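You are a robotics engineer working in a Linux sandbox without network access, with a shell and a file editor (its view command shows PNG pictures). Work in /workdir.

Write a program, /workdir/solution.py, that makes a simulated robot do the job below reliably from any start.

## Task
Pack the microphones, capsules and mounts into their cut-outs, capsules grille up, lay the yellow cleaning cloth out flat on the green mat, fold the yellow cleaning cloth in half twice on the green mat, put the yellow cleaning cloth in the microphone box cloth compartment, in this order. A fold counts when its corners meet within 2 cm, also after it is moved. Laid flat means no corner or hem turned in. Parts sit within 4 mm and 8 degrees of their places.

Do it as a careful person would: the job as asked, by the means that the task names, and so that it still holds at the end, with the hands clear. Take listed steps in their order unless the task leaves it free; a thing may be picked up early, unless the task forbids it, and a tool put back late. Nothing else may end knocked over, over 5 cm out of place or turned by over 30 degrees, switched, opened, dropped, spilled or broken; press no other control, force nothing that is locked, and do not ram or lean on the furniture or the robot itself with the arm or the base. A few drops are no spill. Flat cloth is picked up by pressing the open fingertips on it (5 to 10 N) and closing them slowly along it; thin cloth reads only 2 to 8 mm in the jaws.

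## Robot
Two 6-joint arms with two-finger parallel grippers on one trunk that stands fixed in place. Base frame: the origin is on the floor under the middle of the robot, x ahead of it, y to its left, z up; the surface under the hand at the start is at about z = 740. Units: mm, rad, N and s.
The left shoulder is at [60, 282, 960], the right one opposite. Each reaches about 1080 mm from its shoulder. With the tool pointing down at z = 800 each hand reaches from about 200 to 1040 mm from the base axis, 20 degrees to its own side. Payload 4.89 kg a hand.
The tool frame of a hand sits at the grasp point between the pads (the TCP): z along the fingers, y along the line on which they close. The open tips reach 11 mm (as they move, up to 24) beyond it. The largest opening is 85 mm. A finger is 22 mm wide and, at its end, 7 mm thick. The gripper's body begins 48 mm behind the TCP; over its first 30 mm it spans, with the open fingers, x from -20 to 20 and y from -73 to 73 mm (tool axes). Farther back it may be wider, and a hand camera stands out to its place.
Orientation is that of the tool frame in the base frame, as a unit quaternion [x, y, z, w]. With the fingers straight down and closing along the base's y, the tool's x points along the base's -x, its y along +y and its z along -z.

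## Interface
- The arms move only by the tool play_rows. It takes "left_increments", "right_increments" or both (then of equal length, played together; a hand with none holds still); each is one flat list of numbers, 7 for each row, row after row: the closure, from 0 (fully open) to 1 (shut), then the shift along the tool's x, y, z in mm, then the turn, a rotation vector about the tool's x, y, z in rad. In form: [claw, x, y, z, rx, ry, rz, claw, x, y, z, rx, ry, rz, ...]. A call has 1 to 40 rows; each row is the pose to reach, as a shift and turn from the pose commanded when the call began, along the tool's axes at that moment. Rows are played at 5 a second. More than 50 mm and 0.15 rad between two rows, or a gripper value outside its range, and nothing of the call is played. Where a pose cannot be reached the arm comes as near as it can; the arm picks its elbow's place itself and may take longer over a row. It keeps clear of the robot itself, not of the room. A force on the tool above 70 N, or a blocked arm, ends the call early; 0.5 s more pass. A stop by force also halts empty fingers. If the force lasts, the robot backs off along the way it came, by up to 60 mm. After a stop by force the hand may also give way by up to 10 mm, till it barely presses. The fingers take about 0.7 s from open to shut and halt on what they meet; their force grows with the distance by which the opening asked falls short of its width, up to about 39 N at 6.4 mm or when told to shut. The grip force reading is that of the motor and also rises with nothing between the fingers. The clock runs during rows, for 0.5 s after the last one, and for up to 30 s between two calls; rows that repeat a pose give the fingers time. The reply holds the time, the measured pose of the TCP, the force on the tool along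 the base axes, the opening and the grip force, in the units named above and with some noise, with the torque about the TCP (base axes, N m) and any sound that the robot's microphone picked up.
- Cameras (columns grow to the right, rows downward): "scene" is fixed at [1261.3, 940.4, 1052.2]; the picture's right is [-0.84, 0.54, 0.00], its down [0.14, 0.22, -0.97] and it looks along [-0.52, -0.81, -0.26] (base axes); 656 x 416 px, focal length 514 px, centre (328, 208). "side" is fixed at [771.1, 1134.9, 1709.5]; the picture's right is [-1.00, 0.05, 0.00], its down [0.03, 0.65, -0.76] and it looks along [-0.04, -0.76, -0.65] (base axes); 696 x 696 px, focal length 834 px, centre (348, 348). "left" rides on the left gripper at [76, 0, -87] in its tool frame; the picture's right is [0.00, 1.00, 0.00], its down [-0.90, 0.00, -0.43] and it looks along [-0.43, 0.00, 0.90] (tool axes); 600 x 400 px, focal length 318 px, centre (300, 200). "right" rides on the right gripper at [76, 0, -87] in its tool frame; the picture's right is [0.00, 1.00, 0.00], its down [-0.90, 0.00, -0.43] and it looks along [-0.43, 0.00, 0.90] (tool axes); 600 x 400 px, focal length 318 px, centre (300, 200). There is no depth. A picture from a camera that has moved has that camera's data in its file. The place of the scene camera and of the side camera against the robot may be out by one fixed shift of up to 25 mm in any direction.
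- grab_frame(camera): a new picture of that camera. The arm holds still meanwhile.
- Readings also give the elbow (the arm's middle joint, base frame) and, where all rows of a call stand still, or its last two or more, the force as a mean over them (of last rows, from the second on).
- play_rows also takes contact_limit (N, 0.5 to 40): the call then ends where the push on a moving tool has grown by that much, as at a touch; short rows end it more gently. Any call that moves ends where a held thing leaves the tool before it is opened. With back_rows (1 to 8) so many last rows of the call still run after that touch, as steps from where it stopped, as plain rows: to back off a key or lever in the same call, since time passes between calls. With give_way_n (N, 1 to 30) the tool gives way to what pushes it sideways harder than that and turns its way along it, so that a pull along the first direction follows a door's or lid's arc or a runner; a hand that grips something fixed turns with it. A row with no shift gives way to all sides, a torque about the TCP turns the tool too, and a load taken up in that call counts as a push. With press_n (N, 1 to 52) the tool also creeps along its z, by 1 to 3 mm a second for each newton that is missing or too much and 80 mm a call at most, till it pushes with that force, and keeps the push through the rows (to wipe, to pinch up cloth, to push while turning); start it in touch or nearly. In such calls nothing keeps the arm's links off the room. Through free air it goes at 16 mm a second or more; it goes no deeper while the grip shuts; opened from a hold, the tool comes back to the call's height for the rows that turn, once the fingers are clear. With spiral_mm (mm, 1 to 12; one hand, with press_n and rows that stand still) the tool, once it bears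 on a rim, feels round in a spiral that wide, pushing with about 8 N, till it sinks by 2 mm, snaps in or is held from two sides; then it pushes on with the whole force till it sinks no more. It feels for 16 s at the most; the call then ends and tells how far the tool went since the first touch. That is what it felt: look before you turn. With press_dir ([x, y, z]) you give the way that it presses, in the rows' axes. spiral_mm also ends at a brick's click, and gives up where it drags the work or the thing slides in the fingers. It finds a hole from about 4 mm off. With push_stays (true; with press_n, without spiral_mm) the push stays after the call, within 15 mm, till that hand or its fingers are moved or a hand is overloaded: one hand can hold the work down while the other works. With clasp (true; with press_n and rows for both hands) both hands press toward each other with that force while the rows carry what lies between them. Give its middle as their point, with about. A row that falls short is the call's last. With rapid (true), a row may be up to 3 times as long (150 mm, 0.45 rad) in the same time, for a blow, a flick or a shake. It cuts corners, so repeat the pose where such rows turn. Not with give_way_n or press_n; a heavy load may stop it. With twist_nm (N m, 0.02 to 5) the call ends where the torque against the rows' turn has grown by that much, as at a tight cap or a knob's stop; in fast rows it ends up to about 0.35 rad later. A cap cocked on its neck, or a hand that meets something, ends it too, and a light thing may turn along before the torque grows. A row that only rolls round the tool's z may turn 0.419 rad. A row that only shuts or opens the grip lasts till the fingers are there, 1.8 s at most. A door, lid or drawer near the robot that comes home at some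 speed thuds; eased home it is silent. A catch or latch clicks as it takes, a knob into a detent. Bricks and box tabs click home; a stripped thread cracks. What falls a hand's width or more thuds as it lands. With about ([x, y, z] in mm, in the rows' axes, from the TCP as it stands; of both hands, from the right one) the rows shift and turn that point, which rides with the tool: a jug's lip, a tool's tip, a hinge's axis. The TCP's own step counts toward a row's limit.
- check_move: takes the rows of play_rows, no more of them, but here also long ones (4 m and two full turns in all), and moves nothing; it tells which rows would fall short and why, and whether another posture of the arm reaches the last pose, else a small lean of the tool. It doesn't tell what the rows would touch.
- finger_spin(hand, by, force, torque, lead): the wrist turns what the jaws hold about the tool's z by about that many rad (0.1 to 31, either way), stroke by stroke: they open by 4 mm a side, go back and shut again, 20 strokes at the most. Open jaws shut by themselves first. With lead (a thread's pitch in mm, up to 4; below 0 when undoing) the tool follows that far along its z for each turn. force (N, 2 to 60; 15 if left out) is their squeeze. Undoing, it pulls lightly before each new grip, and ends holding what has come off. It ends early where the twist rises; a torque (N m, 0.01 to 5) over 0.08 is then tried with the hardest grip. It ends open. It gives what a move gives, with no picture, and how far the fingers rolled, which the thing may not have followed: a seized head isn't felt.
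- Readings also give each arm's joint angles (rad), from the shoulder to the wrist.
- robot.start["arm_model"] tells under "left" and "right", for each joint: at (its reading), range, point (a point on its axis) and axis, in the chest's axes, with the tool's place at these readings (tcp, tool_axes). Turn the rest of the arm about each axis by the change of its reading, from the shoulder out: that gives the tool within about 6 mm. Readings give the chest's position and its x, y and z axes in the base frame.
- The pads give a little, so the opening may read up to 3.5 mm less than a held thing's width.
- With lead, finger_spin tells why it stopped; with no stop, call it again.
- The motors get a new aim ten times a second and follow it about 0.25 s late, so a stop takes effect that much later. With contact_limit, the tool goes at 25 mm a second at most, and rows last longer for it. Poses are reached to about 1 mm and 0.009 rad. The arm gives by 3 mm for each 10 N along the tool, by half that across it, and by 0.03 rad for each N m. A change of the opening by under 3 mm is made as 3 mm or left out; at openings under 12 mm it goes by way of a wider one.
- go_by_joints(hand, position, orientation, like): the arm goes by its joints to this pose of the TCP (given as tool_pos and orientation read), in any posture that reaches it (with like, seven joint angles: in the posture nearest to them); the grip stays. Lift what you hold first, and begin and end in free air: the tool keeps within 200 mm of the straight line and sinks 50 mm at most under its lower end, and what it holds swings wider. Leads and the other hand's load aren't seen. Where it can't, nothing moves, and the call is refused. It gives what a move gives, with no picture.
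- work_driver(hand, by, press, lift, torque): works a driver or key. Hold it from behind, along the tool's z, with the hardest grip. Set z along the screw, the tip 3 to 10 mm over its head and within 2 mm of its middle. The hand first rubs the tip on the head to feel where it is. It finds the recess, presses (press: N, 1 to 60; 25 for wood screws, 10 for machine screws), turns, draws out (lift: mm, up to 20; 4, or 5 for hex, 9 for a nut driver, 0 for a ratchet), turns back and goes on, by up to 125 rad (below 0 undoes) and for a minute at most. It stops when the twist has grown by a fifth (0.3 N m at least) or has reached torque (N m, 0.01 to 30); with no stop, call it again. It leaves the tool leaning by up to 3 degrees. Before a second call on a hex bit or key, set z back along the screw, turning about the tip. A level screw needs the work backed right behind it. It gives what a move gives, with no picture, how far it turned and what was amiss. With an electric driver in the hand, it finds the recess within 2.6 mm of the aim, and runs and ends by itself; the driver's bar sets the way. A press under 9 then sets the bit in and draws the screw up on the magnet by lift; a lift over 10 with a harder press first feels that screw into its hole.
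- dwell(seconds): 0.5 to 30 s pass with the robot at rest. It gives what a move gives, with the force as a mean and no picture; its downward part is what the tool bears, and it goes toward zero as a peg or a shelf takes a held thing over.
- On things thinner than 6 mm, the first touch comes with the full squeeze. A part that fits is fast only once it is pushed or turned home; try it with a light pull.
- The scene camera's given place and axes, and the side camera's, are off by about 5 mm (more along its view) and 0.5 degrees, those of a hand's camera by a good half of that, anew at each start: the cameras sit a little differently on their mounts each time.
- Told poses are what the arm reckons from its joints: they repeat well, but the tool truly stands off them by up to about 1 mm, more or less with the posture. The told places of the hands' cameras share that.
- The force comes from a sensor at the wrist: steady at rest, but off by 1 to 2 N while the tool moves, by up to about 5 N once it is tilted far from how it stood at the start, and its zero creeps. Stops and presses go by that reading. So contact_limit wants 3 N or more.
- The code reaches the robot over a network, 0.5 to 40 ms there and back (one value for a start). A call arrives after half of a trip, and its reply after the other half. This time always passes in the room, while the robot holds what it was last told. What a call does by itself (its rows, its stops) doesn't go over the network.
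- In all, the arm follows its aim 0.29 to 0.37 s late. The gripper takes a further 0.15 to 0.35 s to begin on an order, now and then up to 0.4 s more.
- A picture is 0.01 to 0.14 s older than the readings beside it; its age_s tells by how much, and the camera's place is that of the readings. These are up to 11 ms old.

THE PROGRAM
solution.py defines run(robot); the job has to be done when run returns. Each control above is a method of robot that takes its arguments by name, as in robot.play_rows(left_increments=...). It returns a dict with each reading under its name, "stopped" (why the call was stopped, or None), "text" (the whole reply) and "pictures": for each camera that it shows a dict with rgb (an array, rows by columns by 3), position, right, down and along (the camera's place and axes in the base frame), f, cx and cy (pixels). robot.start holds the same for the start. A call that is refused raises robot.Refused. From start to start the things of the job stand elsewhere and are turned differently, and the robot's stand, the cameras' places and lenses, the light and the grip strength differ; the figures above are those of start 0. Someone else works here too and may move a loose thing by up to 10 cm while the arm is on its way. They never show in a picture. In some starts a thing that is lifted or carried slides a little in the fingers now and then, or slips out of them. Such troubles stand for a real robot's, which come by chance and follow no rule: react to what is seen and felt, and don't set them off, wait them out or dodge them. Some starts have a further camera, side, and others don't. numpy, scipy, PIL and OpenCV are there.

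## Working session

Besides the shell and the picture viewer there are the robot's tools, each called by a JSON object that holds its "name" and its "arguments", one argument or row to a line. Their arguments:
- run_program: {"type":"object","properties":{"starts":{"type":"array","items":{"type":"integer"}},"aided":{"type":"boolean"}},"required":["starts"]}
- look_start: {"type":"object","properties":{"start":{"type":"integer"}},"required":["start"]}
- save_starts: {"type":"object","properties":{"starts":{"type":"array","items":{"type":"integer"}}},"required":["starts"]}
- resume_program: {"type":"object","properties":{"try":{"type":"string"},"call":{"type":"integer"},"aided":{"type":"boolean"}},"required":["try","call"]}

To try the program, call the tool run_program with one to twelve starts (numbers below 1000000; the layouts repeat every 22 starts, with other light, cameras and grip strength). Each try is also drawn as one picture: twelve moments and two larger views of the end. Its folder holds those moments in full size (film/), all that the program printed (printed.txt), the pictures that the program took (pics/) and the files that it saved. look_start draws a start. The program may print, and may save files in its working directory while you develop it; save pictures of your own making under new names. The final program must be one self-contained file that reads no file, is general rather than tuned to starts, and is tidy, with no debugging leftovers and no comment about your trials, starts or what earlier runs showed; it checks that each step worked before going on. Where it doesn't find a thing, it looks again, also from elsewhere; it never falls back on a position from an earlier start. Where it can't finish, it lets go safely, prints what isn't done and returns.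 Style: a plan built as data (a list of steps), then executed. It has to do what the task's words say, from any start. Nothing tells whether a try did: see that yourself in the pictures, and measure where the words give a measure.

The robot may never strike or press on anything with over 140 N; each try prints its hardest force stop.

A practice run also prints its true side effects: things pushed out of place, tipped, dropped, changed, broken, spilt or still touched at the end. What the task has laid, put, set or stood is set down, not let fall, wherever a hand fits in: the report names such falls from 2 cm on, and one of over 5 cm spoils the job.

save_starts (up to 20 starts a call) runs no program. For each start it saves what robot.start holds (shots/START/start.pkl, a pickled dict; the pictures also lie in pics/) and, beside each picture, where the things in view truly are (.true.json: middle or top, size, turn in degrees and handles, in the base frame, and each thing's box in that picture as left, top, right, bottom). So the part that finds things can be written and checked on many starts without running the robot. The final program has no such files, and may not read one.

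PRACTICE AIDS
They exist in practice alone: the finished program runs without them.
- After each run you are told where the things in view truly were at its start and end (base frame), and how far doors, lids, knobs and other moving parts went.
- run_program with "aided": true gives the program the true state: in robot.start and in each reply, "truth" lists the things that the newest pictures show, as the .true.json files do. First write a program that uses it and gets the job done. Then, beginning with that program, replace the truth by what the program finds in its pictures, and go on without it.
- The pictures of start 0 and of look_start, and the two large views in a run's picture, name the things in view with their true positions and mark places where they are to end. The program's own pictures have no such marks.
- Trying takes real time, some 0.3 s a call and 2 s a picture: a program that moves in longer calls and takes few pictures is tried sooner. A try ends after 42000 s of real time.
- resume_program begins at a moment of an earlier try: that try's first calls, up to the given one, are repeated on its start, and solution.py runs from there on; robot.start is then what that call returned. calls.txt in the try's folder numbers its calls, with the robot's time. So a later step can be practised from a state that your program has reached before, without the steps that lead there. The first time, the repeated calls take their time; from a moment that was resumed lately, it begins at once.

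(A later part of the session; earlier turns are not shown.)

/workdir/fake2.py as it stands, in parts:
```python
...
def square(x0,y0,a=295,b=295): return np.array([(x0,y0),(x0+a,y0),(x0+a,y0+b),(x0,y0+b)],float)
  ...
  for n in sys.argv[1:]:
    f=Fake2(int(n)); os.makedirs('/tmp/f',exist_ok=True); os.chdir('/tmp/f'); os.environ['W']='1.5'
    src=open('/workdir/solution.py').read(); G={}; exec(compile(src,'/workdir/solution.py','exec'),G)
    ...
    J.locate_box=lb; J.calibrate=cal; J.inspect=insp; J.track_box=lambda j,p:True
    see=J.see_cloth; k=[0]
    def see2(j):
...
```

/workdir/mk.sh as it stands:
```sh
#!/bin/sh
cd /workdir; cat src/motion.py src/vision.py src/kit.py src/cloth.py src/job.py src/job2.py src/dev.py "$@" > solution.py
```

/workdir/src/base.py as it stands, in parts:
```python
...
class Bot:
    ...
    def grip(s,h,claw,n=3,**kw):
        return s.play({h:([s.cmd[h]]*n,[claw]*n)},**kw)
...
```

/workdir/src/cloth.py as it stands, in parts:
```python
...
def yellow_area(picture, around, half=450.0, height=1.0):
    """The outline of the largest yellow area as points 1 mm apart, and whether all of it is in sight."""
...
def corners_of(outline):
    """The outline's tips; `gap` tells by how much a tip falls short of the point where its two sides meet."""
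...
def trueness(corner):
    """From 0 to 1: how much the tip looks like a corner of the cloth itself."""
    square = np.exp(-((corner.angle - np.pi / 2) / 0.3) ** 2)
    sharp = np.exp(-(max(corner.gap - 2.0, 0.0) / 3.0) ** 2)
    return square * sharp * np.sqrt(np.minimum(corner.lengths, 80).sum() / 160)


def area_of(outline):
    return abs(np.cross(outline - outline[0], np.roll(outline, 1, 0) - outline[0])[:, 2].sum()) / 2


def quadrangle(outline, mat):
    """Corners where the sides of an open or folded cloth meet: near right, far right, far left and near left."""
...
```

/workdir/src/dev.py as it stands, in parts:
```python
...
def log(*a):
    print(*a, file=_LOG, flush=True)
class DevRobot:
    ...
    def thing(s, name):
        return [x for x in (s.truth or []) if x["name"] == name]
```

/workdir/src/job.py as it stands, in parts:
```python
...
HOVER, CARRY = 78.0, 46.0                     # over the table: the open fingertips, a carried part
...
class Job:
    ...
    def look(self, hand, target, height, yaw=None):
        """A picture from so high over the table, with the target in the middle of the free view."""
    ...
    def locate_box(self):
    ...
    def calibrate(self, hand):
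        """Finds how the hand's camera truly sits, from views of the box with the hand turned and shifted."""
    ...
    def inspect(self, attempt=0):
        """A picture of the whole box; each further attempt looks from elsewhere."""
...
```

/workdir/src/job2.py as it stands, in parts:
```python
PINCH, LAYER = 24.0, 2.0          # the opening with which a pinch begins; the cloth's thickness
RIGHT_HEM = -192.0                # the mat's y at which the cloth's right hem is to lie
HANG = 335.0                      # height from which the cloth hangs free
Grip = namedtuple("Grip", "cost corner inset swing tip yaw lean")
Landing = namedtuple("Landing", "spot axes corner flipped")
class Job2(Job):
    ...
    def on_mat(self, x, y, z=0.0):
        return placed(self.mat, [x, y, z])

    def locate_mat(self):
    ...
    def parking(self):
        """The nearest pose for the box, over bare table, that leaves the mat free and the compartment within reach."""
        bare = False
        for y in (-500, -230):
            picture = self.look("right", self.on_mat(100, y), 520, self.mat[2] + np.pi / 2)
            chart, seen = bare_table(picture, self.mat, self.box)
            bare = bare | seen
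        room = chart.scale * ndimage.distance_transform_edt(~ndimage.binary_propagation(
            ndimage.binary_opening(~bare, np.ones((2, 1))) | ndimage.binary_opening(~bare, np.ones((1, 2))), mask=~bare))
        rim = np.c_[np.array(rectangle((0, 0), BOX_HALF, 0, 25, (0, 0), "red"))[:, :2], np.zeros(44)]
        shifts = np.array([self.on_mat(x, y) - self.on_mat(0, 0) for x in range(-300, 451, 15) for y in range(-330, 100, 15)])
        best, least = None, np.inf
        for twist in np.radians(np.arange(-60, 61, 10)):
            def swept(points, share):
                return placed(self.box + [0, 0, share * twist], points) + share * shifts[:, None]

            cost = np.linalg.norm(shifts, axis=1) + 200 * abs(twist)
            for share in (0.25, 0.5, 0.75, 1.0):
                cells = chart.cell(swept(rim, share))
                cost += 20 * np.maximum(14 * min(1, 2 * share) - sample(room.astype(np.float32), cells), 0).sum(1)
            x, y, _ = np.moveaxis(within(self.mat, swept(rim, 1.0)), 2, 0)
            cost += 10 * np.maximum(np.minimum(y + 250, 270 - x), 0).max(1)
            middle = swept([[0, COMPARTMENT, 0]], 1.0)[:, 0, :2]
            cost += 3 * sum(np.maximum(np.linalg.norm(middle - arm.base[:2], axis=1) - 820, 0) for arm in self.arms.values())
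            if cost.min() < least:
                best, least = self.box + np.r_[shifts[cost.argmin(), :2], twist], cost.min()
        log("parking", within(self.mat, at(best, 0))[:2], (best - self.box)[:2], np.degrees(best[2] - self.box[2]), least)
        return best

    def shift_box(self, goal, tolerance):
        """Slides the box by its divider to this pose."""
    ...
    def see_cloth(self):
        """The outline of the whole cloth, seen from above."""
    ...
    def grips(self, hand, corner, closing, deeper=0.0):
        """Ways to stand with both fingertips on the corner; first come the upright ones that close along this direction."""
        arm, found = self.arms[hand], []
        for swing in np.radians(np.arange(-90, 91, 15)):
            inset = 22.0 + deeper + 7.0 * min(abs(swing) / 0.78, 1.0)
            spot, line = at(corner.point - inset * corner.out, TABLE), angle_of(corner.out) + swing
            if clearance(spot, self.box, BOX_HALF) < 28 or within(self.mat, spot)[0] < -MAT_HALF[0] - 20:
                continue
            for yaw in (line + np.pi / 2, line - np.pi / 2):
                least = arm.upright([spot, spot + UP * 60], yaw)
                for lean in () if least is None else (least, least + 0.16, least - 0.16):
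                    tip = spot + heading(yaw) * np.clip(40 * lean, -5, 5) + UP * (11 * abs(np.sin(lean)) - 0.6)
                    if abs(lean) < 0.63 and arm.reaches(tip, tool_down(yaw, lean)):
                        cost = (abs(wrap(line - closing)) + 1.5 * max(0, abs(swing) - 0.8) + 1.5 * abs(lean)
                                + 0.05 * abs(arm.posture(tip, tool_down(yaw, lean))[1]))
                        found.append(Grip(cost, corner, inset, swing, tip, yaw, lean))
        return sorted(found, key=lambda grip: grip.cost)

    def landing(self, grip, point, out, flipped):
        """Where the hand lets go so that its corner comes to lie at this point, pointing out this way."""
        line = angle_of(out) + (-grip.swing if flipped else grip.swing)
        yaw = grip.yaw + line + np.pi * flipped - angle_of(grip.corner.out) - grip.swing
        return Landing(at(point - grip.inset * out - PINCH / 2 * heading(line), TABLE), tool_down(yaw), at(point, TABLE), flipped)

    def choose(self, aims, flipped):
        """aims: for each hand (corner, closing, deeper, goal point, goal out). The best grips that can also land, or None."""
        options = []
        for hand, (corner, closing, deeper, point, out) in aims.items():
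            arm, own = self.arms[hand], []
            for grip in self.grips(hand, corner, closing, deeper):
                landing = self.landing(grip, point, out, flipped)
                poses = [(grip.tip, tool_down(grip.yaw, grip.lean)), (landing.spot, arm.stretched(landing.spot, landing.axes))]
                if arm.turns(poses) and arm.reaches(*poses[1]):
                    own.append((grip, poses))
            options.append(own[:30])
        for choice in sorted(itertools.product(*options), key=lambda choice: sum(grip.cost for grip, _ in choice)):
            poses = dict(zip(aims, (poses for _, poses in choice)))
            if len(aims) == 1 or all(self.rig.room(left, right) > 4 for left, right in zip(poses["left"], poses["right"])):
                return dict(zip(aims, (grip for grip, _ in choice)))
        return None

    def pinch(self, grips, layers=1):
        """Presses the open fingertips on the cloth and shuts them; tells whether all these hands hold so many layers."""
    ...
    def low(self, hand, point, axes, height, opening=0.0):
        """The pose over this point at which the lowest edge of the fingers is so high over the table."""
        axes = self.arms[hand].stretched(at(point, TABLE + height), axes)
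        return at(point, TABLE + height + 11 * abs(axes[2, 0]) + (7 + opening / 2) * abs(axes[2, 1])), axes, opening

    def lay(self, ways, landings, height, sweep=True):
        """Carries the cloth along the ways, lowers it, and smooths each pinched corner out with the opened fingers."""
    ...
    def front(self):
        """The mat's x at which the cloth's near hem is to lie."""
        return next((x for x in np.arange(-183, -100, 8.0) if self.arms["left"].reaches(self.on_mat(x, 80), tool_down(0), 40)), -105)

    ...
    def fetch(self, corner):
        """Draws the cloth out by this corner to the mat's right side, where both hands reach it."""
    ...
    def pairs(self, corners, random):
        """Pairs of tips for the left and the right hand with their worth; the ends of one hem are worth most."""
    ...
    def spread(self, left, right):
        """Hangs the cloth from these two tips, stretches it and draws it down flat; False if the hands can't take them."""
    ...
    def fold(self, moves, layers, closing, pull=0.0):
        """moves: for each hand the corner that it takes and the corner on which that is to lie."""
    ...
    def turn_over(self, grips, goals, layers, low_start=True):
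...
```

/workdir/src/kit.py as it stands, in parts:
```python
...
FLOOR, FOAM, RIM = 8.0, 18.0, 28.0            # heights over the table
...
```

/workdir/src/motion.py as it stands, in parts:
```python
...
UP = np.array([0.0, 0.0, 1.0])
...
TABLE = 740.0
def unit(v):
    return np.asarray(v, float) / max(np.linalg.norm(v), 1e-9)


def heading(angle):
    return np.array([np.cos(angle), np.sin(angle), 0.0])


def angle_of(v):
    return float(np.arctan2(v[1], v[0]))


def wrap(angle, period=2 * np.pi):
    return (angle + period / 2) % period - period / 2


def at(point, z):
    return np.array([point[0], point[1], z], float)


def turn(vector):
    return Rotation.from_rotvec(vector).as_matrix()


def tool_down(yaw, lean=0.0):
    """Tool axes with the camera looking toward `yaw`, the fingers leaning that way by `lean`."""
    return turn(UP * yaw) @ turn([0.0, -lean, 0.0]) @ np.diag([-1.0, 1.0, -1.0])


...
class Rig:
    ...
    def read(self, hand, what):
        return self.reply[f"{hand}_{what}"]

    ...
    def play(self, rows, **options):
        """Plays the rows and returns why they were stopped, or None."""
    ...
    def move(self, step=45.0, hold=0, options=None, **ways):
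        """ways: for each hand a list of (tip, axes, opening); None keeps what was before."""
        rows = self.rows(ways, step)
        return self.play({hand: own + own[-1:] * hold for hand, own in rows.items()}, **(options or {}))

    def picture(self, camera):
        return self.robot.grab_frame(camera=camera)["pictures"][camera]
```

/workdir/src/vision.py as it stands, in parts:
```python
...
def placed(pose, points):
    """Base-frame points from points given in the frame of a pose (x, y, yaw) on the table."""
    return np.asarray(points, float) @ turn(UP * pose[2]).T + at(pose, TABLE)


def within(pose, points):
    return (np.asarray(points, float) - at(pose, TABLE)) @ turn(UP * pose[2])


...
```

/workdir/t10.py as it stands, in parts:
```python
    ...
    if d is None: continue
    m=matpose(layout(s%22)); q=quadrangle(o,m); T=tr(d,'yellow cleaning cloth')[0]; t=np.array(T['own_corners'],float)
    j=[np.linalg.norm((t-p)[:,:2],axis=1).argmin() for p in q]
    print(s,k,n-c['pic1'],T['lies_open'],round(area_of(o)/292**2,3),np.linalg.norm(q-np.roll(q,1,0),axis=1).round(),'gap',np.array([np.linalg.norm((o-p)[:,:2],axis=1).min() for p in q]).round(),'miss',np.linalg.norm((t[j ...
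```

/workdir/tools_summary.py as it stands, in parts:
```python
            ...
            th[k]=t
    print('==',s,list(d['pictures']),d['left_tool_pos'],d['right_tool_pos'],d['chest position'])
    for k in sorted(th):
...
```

```bash
cd /workdir && cat > exp10.py <<'E'

import random as _random
STARTS={532.7:0,620.8:1,571.5:2,705.3:3,514.4:4,532.4:5,729.7:6,623.9:7,548.2:8,607.4:9,575.7:10,631.0:11,632.1:12,564.6:13,614.0:14,542.8:15,628.9:16,604.0:17,590.1:18,580.9:19,672.7:20,629.4:21}
ORDER=[0,2,7,9,10,14,15,17,20,3,5,12]
V={}
def variants(robot):
    s=STARTS.get(robot.start['left_tool_pos'][0],0); k=ORDER.index(s) if s in ORDER else s%12
    V.update(steps=[2,1][k%2],least={1:0.25,2:2.6,4:5.5},closeups=True,lift=[35,35,250][k%3],across=[0,1][k//2%2],slack=6,h0=0.5,h1=0.7,h2=1.0,deeper={1:0,2:4,4:6},
      f1=[1,1,0][k%3],f2=['two','K','two',45,'two',70,'two','K','two',45,'two',70][k],carry=['K','two','centre'][k//2%3],iron=k%2==0)
    log('VAR',s,V)
def truth(job):
    T=job.rig.robot.thing('yellow cleaning cloth')
    return (within(job.mat,np.array(T[0]['own_corners'],float)),T[0]['lies_open'],T[0]['top_z']-740) if T else (np.zeros((4,3)),0,0)
def stage(job,name,outline=None):
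    c,o,z=truth(job)
    d=dict(name=name,pic=job.rig.robot.n,t=job.rig.robot.t,true=c.round().tolist(),open=o,top=z)
    if outline is not None:
        q=quadrangle(outline,job.mat); d.update(area=round(area_of(outline)/292**2,3),quad=[within(job.mat,k.point)[:2].round().tolist() for k in q],gaps=[round(k.gap,1) for k in q])
    log('STAGE',d)
def good(job,outline):
    if area_of(outline)/292**2<0.975: return False
    q=quadrangle(outline,job.mat); P=within(job.mat,np.array([k.point for k in q]))
    return all(280<k.lengths[0]<310 and abs(k.angle-np.pi/2)<0.09 and k.gap<12 for k in q) and abs(P[0,1]-RIGHT_HEM)<22 and abs(P[1,1]-RIGHT_HEM)<25 and abs(P[0,0]-job.front())<22 and abs(P[3,0]-job.front())<22
def iron(job,outline):
    c,_,_=truth(job); rig=job.rig; done=0
    for k in quadrangle(outline,job.mat):
        j=np.linalg.norm(c[:,:2]-within(job.mat,k.point)[:2],axis=1).argmin()
        if c[j,2]<5 or done>=2: continue
        g=job.grips('left',k,angle_of(k.out))
        if not g: continue
        done+=1; ax=tool_down(g[0].yaw,g[0].lean); P=lambda d,h: job.low('left',k.point+k.out*d,ax,h)
        rig.move(left=[(k.point-k.out*45+UP*90,ax,0.),P(-45,30),P(-45,2.5),P(-45,2.5)]+[P(d,2.5) for d in range(-36,19,9)]+[P(18,15),P(10,60)],hold=2)
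        rig.picture('left'); z1=truth(job)[0][j]
        rig.move(left=[P(-35,30),P(-35,4),P(-20,4),P(-6,4)],hold=1); a=job.arms['left']
        rig.play({'left':[(a.tip,a.axes,0.)]*6},press_n=8); rig.move(step=20,left=[(a.tip+UP*60,)],hold=2)
        rig.picture('left'); log('IRON',j,c[j],'sweep',z1,'press',truth(job)[0][j])
    return done
def fold2(job,q):
    X=heading(job.mat[2]); Y=np.cross(UP,X); rig=job.rig
    if V['f2']!='two':
        a,b=q[0],q[3]
        if V['f2']!='K':
            a=a._replace(point=a.point+V['f2']*a.hems[0],out=-a.hems[1]); b=b._replace(point=b.point+V['f2']*b.hems[1],out=-b.hems[0])
        g=job.fold({'left':(a,b)},2,0)
        return g and job.turn_over(g,{'left':b},2)
    shift=Y*(-55-within(job.mat,q[3].point)[1])
    goals={'left':q[3]._replace(point=q[3].point+shift),'right':q[2]._replace(point=q[2].point+shift)}
    g=job.fold({'left':(q[0],goals['left']),'right':(q[1],goals['right'])},2,1)
    if not g: return False
    dy=-235-within(job.mat,job.arms['left'].tip)[1]
    rig.move(step=25,hold=3,**{h:[(at(a.tip+Y*dy*0.3,TABLE+70),),(at(a.tip+Y*dy,TABLE+130),)] for h,a in job.arms.items()})
    pic=job.picture('left'); rig.picture('right'); stage(job,'drag')
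    o,_=yellow_area(pic,goals['left'].point,200.,2.)
    cs=[k for k in corners_of(o) if k.out@goals['left'].out>0.85 and np.linalg.norm(k.point-goals['left'].point)<60] if o is not None else []
    if cs:
        k=min(cs,key=lambda k:np.linalg.norm(k.point-goals['left'].point)); d=at(k.point-goals['left'].point,0); log('SEEN',within(job.mat,k.point),k.gap)
    else:
        c=truth(job)[0]; d=at(job.on_mat(*c[np.argsort(-c[:,1])[:2]].mean(0))-goals['left'].point,0); log('SEEN no')
    goals={h:k._replace(point=k.point+d) for h,k in goals.items()}
    return job.turn_over(g,goals,2,False)
def carry(job,q):
    job.inspect(); centre=np.mean([k.point for k in q],0); goal=placed(job.box,[0,66,0])
    base=wrap(job.box[2]-angle_of(q[1].point-q[0].point+q[2].point-q[3].point),np.pi/2); best=[]
    for take in ({'K':{'left':q[3]},'centre':{'left':q[1]},'two':{'left':q[0],'right':q[1]}}[V['carry']],{'left':q[3]}):
        way=unit(sum(k.out for k in take.values()))
        for k in (0,1,-1,2):
            R=turn(UP*(base+k*np.pi/2))
            aims={h:(c,angle_of(way),V['deeper'][4],goal+R@(c.point-centre),R@c.out) for h,c in take.items()}
            g=job.choose(aims,False)
            if g: best.append((sum(x.cost for x in g.values())+0.4*abs(wrap(base+k*np.pi/2))+0.3*((R@way)@heading(job.box[2]+np.pi/2)),g,aims,R@way))
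        if best: break
    if not best: log('no carry'); return False
    _,g,aims,way=min(best,key=lambda b:b[0])
    if not job.pinch(g,4): return False
    L=172 if len(g)==1 else 114
    lands={h:job.landing(g[h],*aims[h][3:],False) for h in g}
    ways={h:[(at(job.arms[h].tip+0.25*L*unit(centre-g[h].tip)*(len(g)==1),TABLE+L*0.6),),(at(job.arms[h].tip,TABLE+L+80),),(l.spot-way*(L+75)+UP*(L+80),l.axes),(l.spot-way*30+UP*(FLOOR+40),)] for h,l in lands.items()}
    log('CARRY',list(g),within(job.box,goal+way)[:2]-[0,66])
    return job.lay(ways,lands,FLOOR+4*LAYER+1.5)
def main(robot):
    job=Job2(robot); variants(robot); rnd=_random.Random(1)
    job.locate_box(); job.calibrate('left'); home=job.box.copy(); job.locate_mat()
    job.shift_box(job.parking(),15)
    for it in range(9):
        outline=job.see_cloth(); stage(job,'look',outline)
        if good(job,outline): break
        if it==8 or robot.t>400: return
        corners=corners_of(outline)
        if area_of(outline)>0.9*292**2: corners=[k._replace(gap=min(k.gap,2.),point=k.point-k.out*max(0,k.gap-5)) for k in quadrangle(outline,job.mat)]
        if not any(job.spread(l,r) for w,l,r in job.pairs(corners,rnd) if w>0.75):
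            any(job.fetch(c) for c in sorted(corners,key=lambda c:-trueness(c)-0.15*rnd.random()+max(0,np.linalg.norm((c.point-job.arms['left'].base)[:2])-900)/250))
    if V['iron'] and iron(job,outline): outline=job.see_cloth(); stage(job,'ironed',outline)
    q=quadrangle(outline,job.mat); goals={'left':q[3],'right':q[0]}
    g=job.fold({'left':(q[2],q[3]),'right':(q[1],q[0])},1,V['f1'])
    if not g or not job.turn_over(g,goals,1): log('fold1 failed'); return
    job.cloth=job.cloth-70*heading(job.mat[2]); outline=job.see_cloth(); stage(job,'fold1',outline); q=quadrangle(outline,job.mat)
    job.look('left',q[3].point,230,job.mat[2]); job.look('left',q[0].point,230,job.mat[2])
    if not fold2(job,q): log('fold2 failed'); job.see_cloth(); stage(job,'fail2'); return
    job.cloth=job.cloth-40*heading(job.mat[2]+np.pi/2); outline=job.see_cloth(); stage(job,'fold2',outline); q=quadrangle(outline,job.mat)
    job.look('left',job.cloth,300,job.mat[2])
    ok=carry(job,q); job.inspect(); stage(job,'carry')
    job.shift_box(home,4); stage(job,'end'); c=truth(job)[0]; print('done',ok,np.linalg.norm(c[:,None]-c,axis=2).max().round())
def run(robot):
    try: main(DevRobot(robot))
    except Exception as e:
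        import traceback; log(traceback.format_exc()); print('EXC',repr(e)[:100])
E
python3 - <<'E'
p='/workdir/fake2.py'; s=open(p).read()
s=s[:s.index("    see=J.see_cloth")]+'''    see=J.see_cloth; k=[0]; x0=-110 if n=='15' else -183
    polys=[f.poly,np.array([(x0+150,-205),(x0+260,-60),(x0+200,190),(x0+60,30)],float),square(x0+5,-180,270,280),square(x0,-192,292,292)]
    def see2(j):
        if k[0]<4: f.poly=polys[k[0]]
        k[0]+=1; return see(j)
    J.see_cloth=see2; to=J.turn_over
    def to2(j,g,goals,layers,low=True):
        f.poly=square(x0,-192,146,292) if layers==1 else square(x0,-46 if low else -201,146,146); return to(j,g,goals,layers,low)
    J.turn_over=to2; J.holds=lambda j,h,l=1:j.arms[h].opening==0
    pr=f.play_rows
    def pr2(**kw):
        if kw.get('contact_limit')==3: kw['left_increments']=kw['left_increments'][:21]; return dict(pr(**kw),stopped='touch')
        return dict(pr(**kw),stopped=None)
    f.play_rows=pr2
    G['run'](f); print(n,'ok',round(f.t)); os.system('grep -E "^(parking|Trace|  File|[A-Za-z]*Error|Halt|fold|no |PINCH|CARRY|SEEN)" /tmp/f/log.txt | sed "s/PINCH 0//;s/([0-9.]*, /(/g;s/left/L/;s/right/R/" | tr -d "\\'" | tr "\\n" " "; echo'); os.chdir('/workdir')
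'''
s=s.replace("os.environ['W']='1.5'","os.environ['W']='4'")
open(p,'w').write(s)
E
./mk.sh exp10.py && time python3 fake2.py 0 2 7 9 10 14 15 17 20 3 5 12
```

```text
parking [ -55.  -437.2] [-53.  -74.2] 0.0 91.24143795447328  1 {L: (15, 9)}  1 {L: (0, 0)}  1 {L: (0, 2), R: (0, 0)}  1 {L: (-45, 5), R: (45, 0)}  2 {L: (45, 0), R: (-60, 9)} SEEN [-184.5  -12.3    2. ] 0.3816682181572581  4 {L: (0, 0)} CARRY [L] [-0.7  0.7] 
parking [ 131.4 -362.6] [ -63.7 -127.2] -20.000000000000004 391.29122415471954  1 {L: (-15, 16)}  1 {L: (0, 0)}  1 {L: (0, 0), R: (0, 9)}  1 {L: (-45, 2), R: (45, 7)}  2 {L: (0, 0)}  4 {L: (0, 0)} CARRY [L] [-0.7 -0.7] 
parking [  24.5 -359.8] [ -74.3 -116.6] 59.999999999999986 530.407896057804  1 {L: (-15, 9)}  1 {L: (0, 0)}  1 {L: (-45, 0), R: (45, 0)}  1 {L: (15, -9), R: (0, 0)}  2 {L: (45, 0), R: (-60, 9)} SEEN [-184.  -12.    2.] 0.40326097907073194  4 {L: (0, 0)} CARRY [L] [-0.7 -0.7] 
parking [ 100.7 -365. ] [-53.  -74.2] -50.00000000000001 389.6655819816597  1 {L: (-15, 16)}  1 {L: (0, 0)}  1 {L: (-45, 0), R: (45, 9)}  1 {L: (-45, 2), R: (45, 7)}  2 {L: (0, 0)}  4 {L: (0, 0)} CARRY [L] [-0.7 -0.7] 
parking [  25.7 -370.1] [-159.1  -31.9] 40.00000000000001 414.93543595180216  1 {L: (0, 30)}  1 {L: (0, 0)}  1 {L: (30, -11), R: (0, 11)}  1 {L: (-45, 16), R: (45, 9)}  2 {L: (45, 0), R: (-60, 23)} SEEN [-184.5  -12.     2. ] 0.23921165095583435  4 {L: (0, 0)} CARRY [L] [-0.7 -0.7] 
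parking [  21.2 -346.8] [-74.2 -74.2] 60.00000000000001 625.7708570273933  1 {L: (-15, 11)}  1 {L: (0, 0)}  1 {L: (0, 2), R: (0, 0)}  1 {L: (15, -9), R: (0, 0)}  2 {L: (0, 0)}  4 {L: (0, 0)} CARRY [L] [0.7 0.7] 
parking [  92.9 -368. ] [  0. -90.] 29.999999999999993 335.74763318994707  1 {L: (0, -2)}  1 {L: (0, 0)}  1 {L: (-45, 0), R: (45, 0)}  1 {L: (-45, 0), R: (45, 0)} fold2 failed 
parking [ -45.4 -431.1] [-138.1 -180.2] 0.0 226.99118925632334  1 {L: (-15, 9)}  1 {L: (0, 0)}  1 {L: (-45, 0), R: (45, 0)}  1 {L: (-45, 5), R: (45, 0)}  2 {L: (0, 0)}  4 {L: (0, 0)} CARRY [L] [-0.7  0.7] 
parking [ 102.6 -362.6] [-31.8 -31.8] 10.000000000000002 228.08568420960074  1 {L: (-15, 7)}  1 {L: (0, 0)}  1 {L: (0, -11), R: (0, 0)}  1 {L: (15, -14), R: (0, 0)} fold2 failed 
parking [ -14.3 -382.8] [-190.9   42.5] 0.0 342.9880269551124  1 {L: (-15, 16)}  1 {L: (0, 0)}  1 {L: (0, 0), R: (0, 9)}  1 {L: (-45, 2), R: (45, 7)}  2 {L: (0, 0)}  4 {L: (0, 0)} CARRY [L] [-0.7 -0.7] 
parking [ 357.3 -325.8] [ 127.3 -212.1] -49.99999999999999 951.0509622466868  1 {L: (15, 9)}  1 {L: (0, 0)}  1 {L: (-45, 0), R: (45, 0)}  1 {L: (-45, 5), R: (45, 0)}  2 {L: (45, 0), R: (-60, 9)} SEEN [-184.1  -12.2    2. ] 0.2801702979149731  4 {L: (0, 0)} CARRY [L] [-0.7 -0.7] 
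parking [ -46.1 -434.5] [-169.7  -63.8] 29.999999999999996 285.96544472357834  1 {L: (-15, 18)}  1 {L: (0, 0)}  1 {L: (-45, 0), R: (45, 9)}  1 {L: (-15, -2), R: (0, 7)}  2 {L: (0, 0)}  4 {L: (0, 0)} CARRY [L] [ 0.7 -0.7] 
done True 248.0
0 ok 171
done True 225.0
2 ok 186
done True 237.0
7 ok 184
done True 247.0
9 ok 172
done True 261.0
10 ok 183
done True 244.0
14 ok 173
15 ok 110
done True 228.0
17 ok 174
20 ok 123
done True 238.0
3 ok 178
done True 237.0
5 ok 197
done True 232.0
12 ok 173
real	1m1.749s
user	0m58.117s
sys	0m2.651s
```

```bash
cd /workdir && python3 - <<'E'
p='src/job2.py'; s=open(p).read()
s=s.replace("y + 250, 270 - x","y + 238, 250 - x")
s=s.replace('"cost corner inset swing tip yaw lean"','"cost corner inset swing tip yaw lean dodge"')
s=s.replace("swing, tip, yaw, lean))","swing, tip, yaw, lean, lean - least))")
s=s.replace("TABLE), tool_down(yaw), at(point, TABLE), flipped)","TABLE), tool_down(yaw, grip.dodge),\n                       at(point, TABLE), flipped)")
s=s.replace("options.append(own[:30])","options.append(own[:45])")
open(p,'w').write(s)
E
./mk.sh exp10.py && time python3 fake2.py 0 2 7 9 10 14 15 17 20 3 5 12 | cut -c1-330 | sed 's/1 {L: ([-0-9]*, [-0-9]*)} //g'
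```

```text
parking [ -55.  -422.2] [-42.4 -63.6] 0.0 76.48529270389179    1 {L: (0, 2), R: (0, 0)}  1 {L: (-45, 5), R: (45, 0)}  2 {L: (45, 9), R: (-45, 0)} SEEN [-184.5  -27.7    2. ] 0.21954133549664265  4 {L: (0, 0)} CARRY [L] [-0.7  0.7] 
parking [ 116.4 -362.6] [ -74.3 -116.6] -20.000000000000004 267.28189630653554    1 {L: (0, 0), R: (0, 9)}  1 {L: (-45, 2), R: (45, 7)}  2 {L: (0, 0)}  4 {L: (0, 0)} CARRY [L] [-0.7 -0.7] 
parking [  24.5 -359.8] [ -74.3 -116.6] 59.999999999999986 410.407896057804    1 {L: (-45, 0), R: (45, 0)}  1 {L: (15, -9), R: (0, 0)}  2 {L: (45, 9), R: (-45, 0)} SEEN [-184.   -27.4    2. ] 0.35730295752908847  4 {L: (45, 9), R: (-45, 0)} CARRY [L, R] [1. 0.] 
parking [  85.7 -365. ] [-63.6 -63.6] -50.00000000000001 268.42414402718623    1 {L: (-45, 0), R: (45, 9)}  1 {L: (-45, 2), R: (45, 7)}  2 {L: (0, 0)}  4 {L: (0, 0)} CARRY [L] [-0.7 -0.7] 
parking [  25.7 -370.1] [-159.1  -31.9] 40.00000000000001 308.12614755542586    1 {L: (30, -11), R: (0, 11)}  1 {L: (-45, 16), R: (45, 9)}  2 {L: (45, 0), R: (-60, 23)} SEEN [-184.5  -12.     2. ] 0.23921165095583435  4 {L: (0, 0)} CARRY [L] [-0.7 -0.7] 
parking [  21.2 -346.8] [-74.2 -74.2] 60.00000000000001 505.7708570273933    1 {L: (0, 2), R: (0, 0)}  1 {L: (15, -9), R: (0, 0)}  2 {L: (0, 0)}  4 {L: (0, 0)} CARRY [L] [0.7 0.7] 
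parking [  92.9 -368. ] [  0. -90.] 29.999999999999993 215.74763318994707    1 {L: (-45, 0), R: (45, 0)}  1 {L: (-45, 0), R: (45, 0)}  2 {L: (45, 9), R: (-45, 9)} SEEN [-111.3  -27.9    2. ] 0.24025890277527076  4 {L: (0, 0)} CARRY [L] [0.7 0.7] 
parking [ -45.4 -431.1] [-138.1 -180.2] 0.0 226.99118925632334    1 {L: (-45, 0), R: (45, 0)}  1 {L: (-45, 5), R: (45, 0)}  2 {L: (0, 0)}  4 {L: (0, 0)} CARRY [L] [-0.7  0.7] 
parking [ 117.6 -362.6] [-21.2 -42.4] 10.000000000000002 105.08920318262074    1 {L: (0, -11), R: (0, 0)}  1 {L: (15, -14), R: (0, 0)}  2 {L: (45, 9), R: (-45, 0)} SEEN [-183.6  -27.2    2. ] 0.21694376392684553  4 {L: (45, 9), R: (-45, 0)} CARRY [L, R] [-1.  0.] 
parking [ -14.3 -382.8] [-190.9   42.5] 0.0 222.9880269551124    1 {L: (0, 0), R: (0, 9)}  1 {L: (-45, 2), R: (45, 7)}  2 {L: (0, 0)}  4 {L: (0, 0)} CARRY [L] [-0.7 -0.7] 
parking [ -62.7 -355.8] [-190.9   63.6] -20.000000000000004 855.6538893049119    1 {L: (45, 0), R: (-45, 0)}  1 {L: (-45, 5), R: (45, 0)} fold2 failed 
parking [ -31.1 -434.5] [-159.   -74.4] 20.000000000000004 246.49884211435403    1 {L: (-45, 0), R: (45, 9)}  1 {L: (-15, -2), R: (0, 7)}  2 {L: (0, 0)}  4 {L: (0, 0)} CARRY [L] [ 0.7 -0.7] 
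done True 248.0
0 ok 169
done True 225.0
2 ok 186
done True 237.0
7 ok 184
done True 247.0
9 ok 172
done True 261.0
10 ok 183
done True 244.0
14 ok 173
done True 224.0
15 ok 170
done True 228.0
17 ok 174
done True 239.0
20 ok 179
done True 238.0
3 ok 178
5 ok 131
done True 232.0
12 ok 172
real	1m7.322s
user	1m2.781s
sys	0m2.702s
```

```bash
cd /workdir && sed -i "s/f2=\[.*70\]\[k\]/f2=['two','two','K','two',45,'two',70,'K','two',45,70,'two'][k]/" exp10.py && ./mk.sh exp10.py && python3 fake2.py 2 9 14 12 | cut -c1-330 | sed 's/1 {L: ([-0-9]*, [-0-9]*)} //g'
```

```text
parking [ 116.4 -362.6] [ -74.3 -116.6] -20.000000000000004 267.28189630653554    1 {L: (0, 0), R: (0, 9)}  1 {L: (-45, 2), R: (45, 7)}  2 {L: (45, 0), R: (-60, 21)} SEEN [-184.4  -12.3    2. ] 0.29003001327779987  4 {L: (0, 0)} CARRY [L] [-0.7 -0.7] 
parking [  85.7 -365. ] [-63.6 -63.6] -50.00000000000001 268.42414402718623    1 {L: (-45, 0), R: (45, 9)}  1 {L: (-45, 2), R: (45, 7)}  2 {L: (45, 0), R: (-60, 21)} SEEN [-184.2  -12.2    2. ] 0.25615833821162887  4 {L: (45, 9), R: (0, 5)} CARRY [L, R] [1. 0.] 
parking [  21.2 -346.8] [-74.2 -74.2] 60.00000000000001 505.7708570273933    1 {L: (0, 2), R: (0, 0)}  1 {L: (15, -9), R: (0, 0)}  2 {L: (45, 9), R: (-45, 0)} SEEN [-184.   -27.3    2. ] 0.3243502227051112  4 {L: (0, 0)} CARRY [L] [0.7 0.7] 
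parking [ -31.1 -434.5] [-159.   -74.4] 20.000000000000004 246.49884211435403    1 {L: (-45, 0), R: (45, 9)}  1 {L: (-15, -2), R: (0, 7)}  2 {L: (45, 0), R: (-60, 21)} SEEN [-183.5  -11.9    2. ] 0.37373867091241364  4 {L: (0, 0)} CARRY [L] [ 0.7 -0.7] 
done True 225.0
2 ok 183
done True 247.0
9 ok 178
done True 244.0
14 ok 178
done True 232.0
12 ok 178
```

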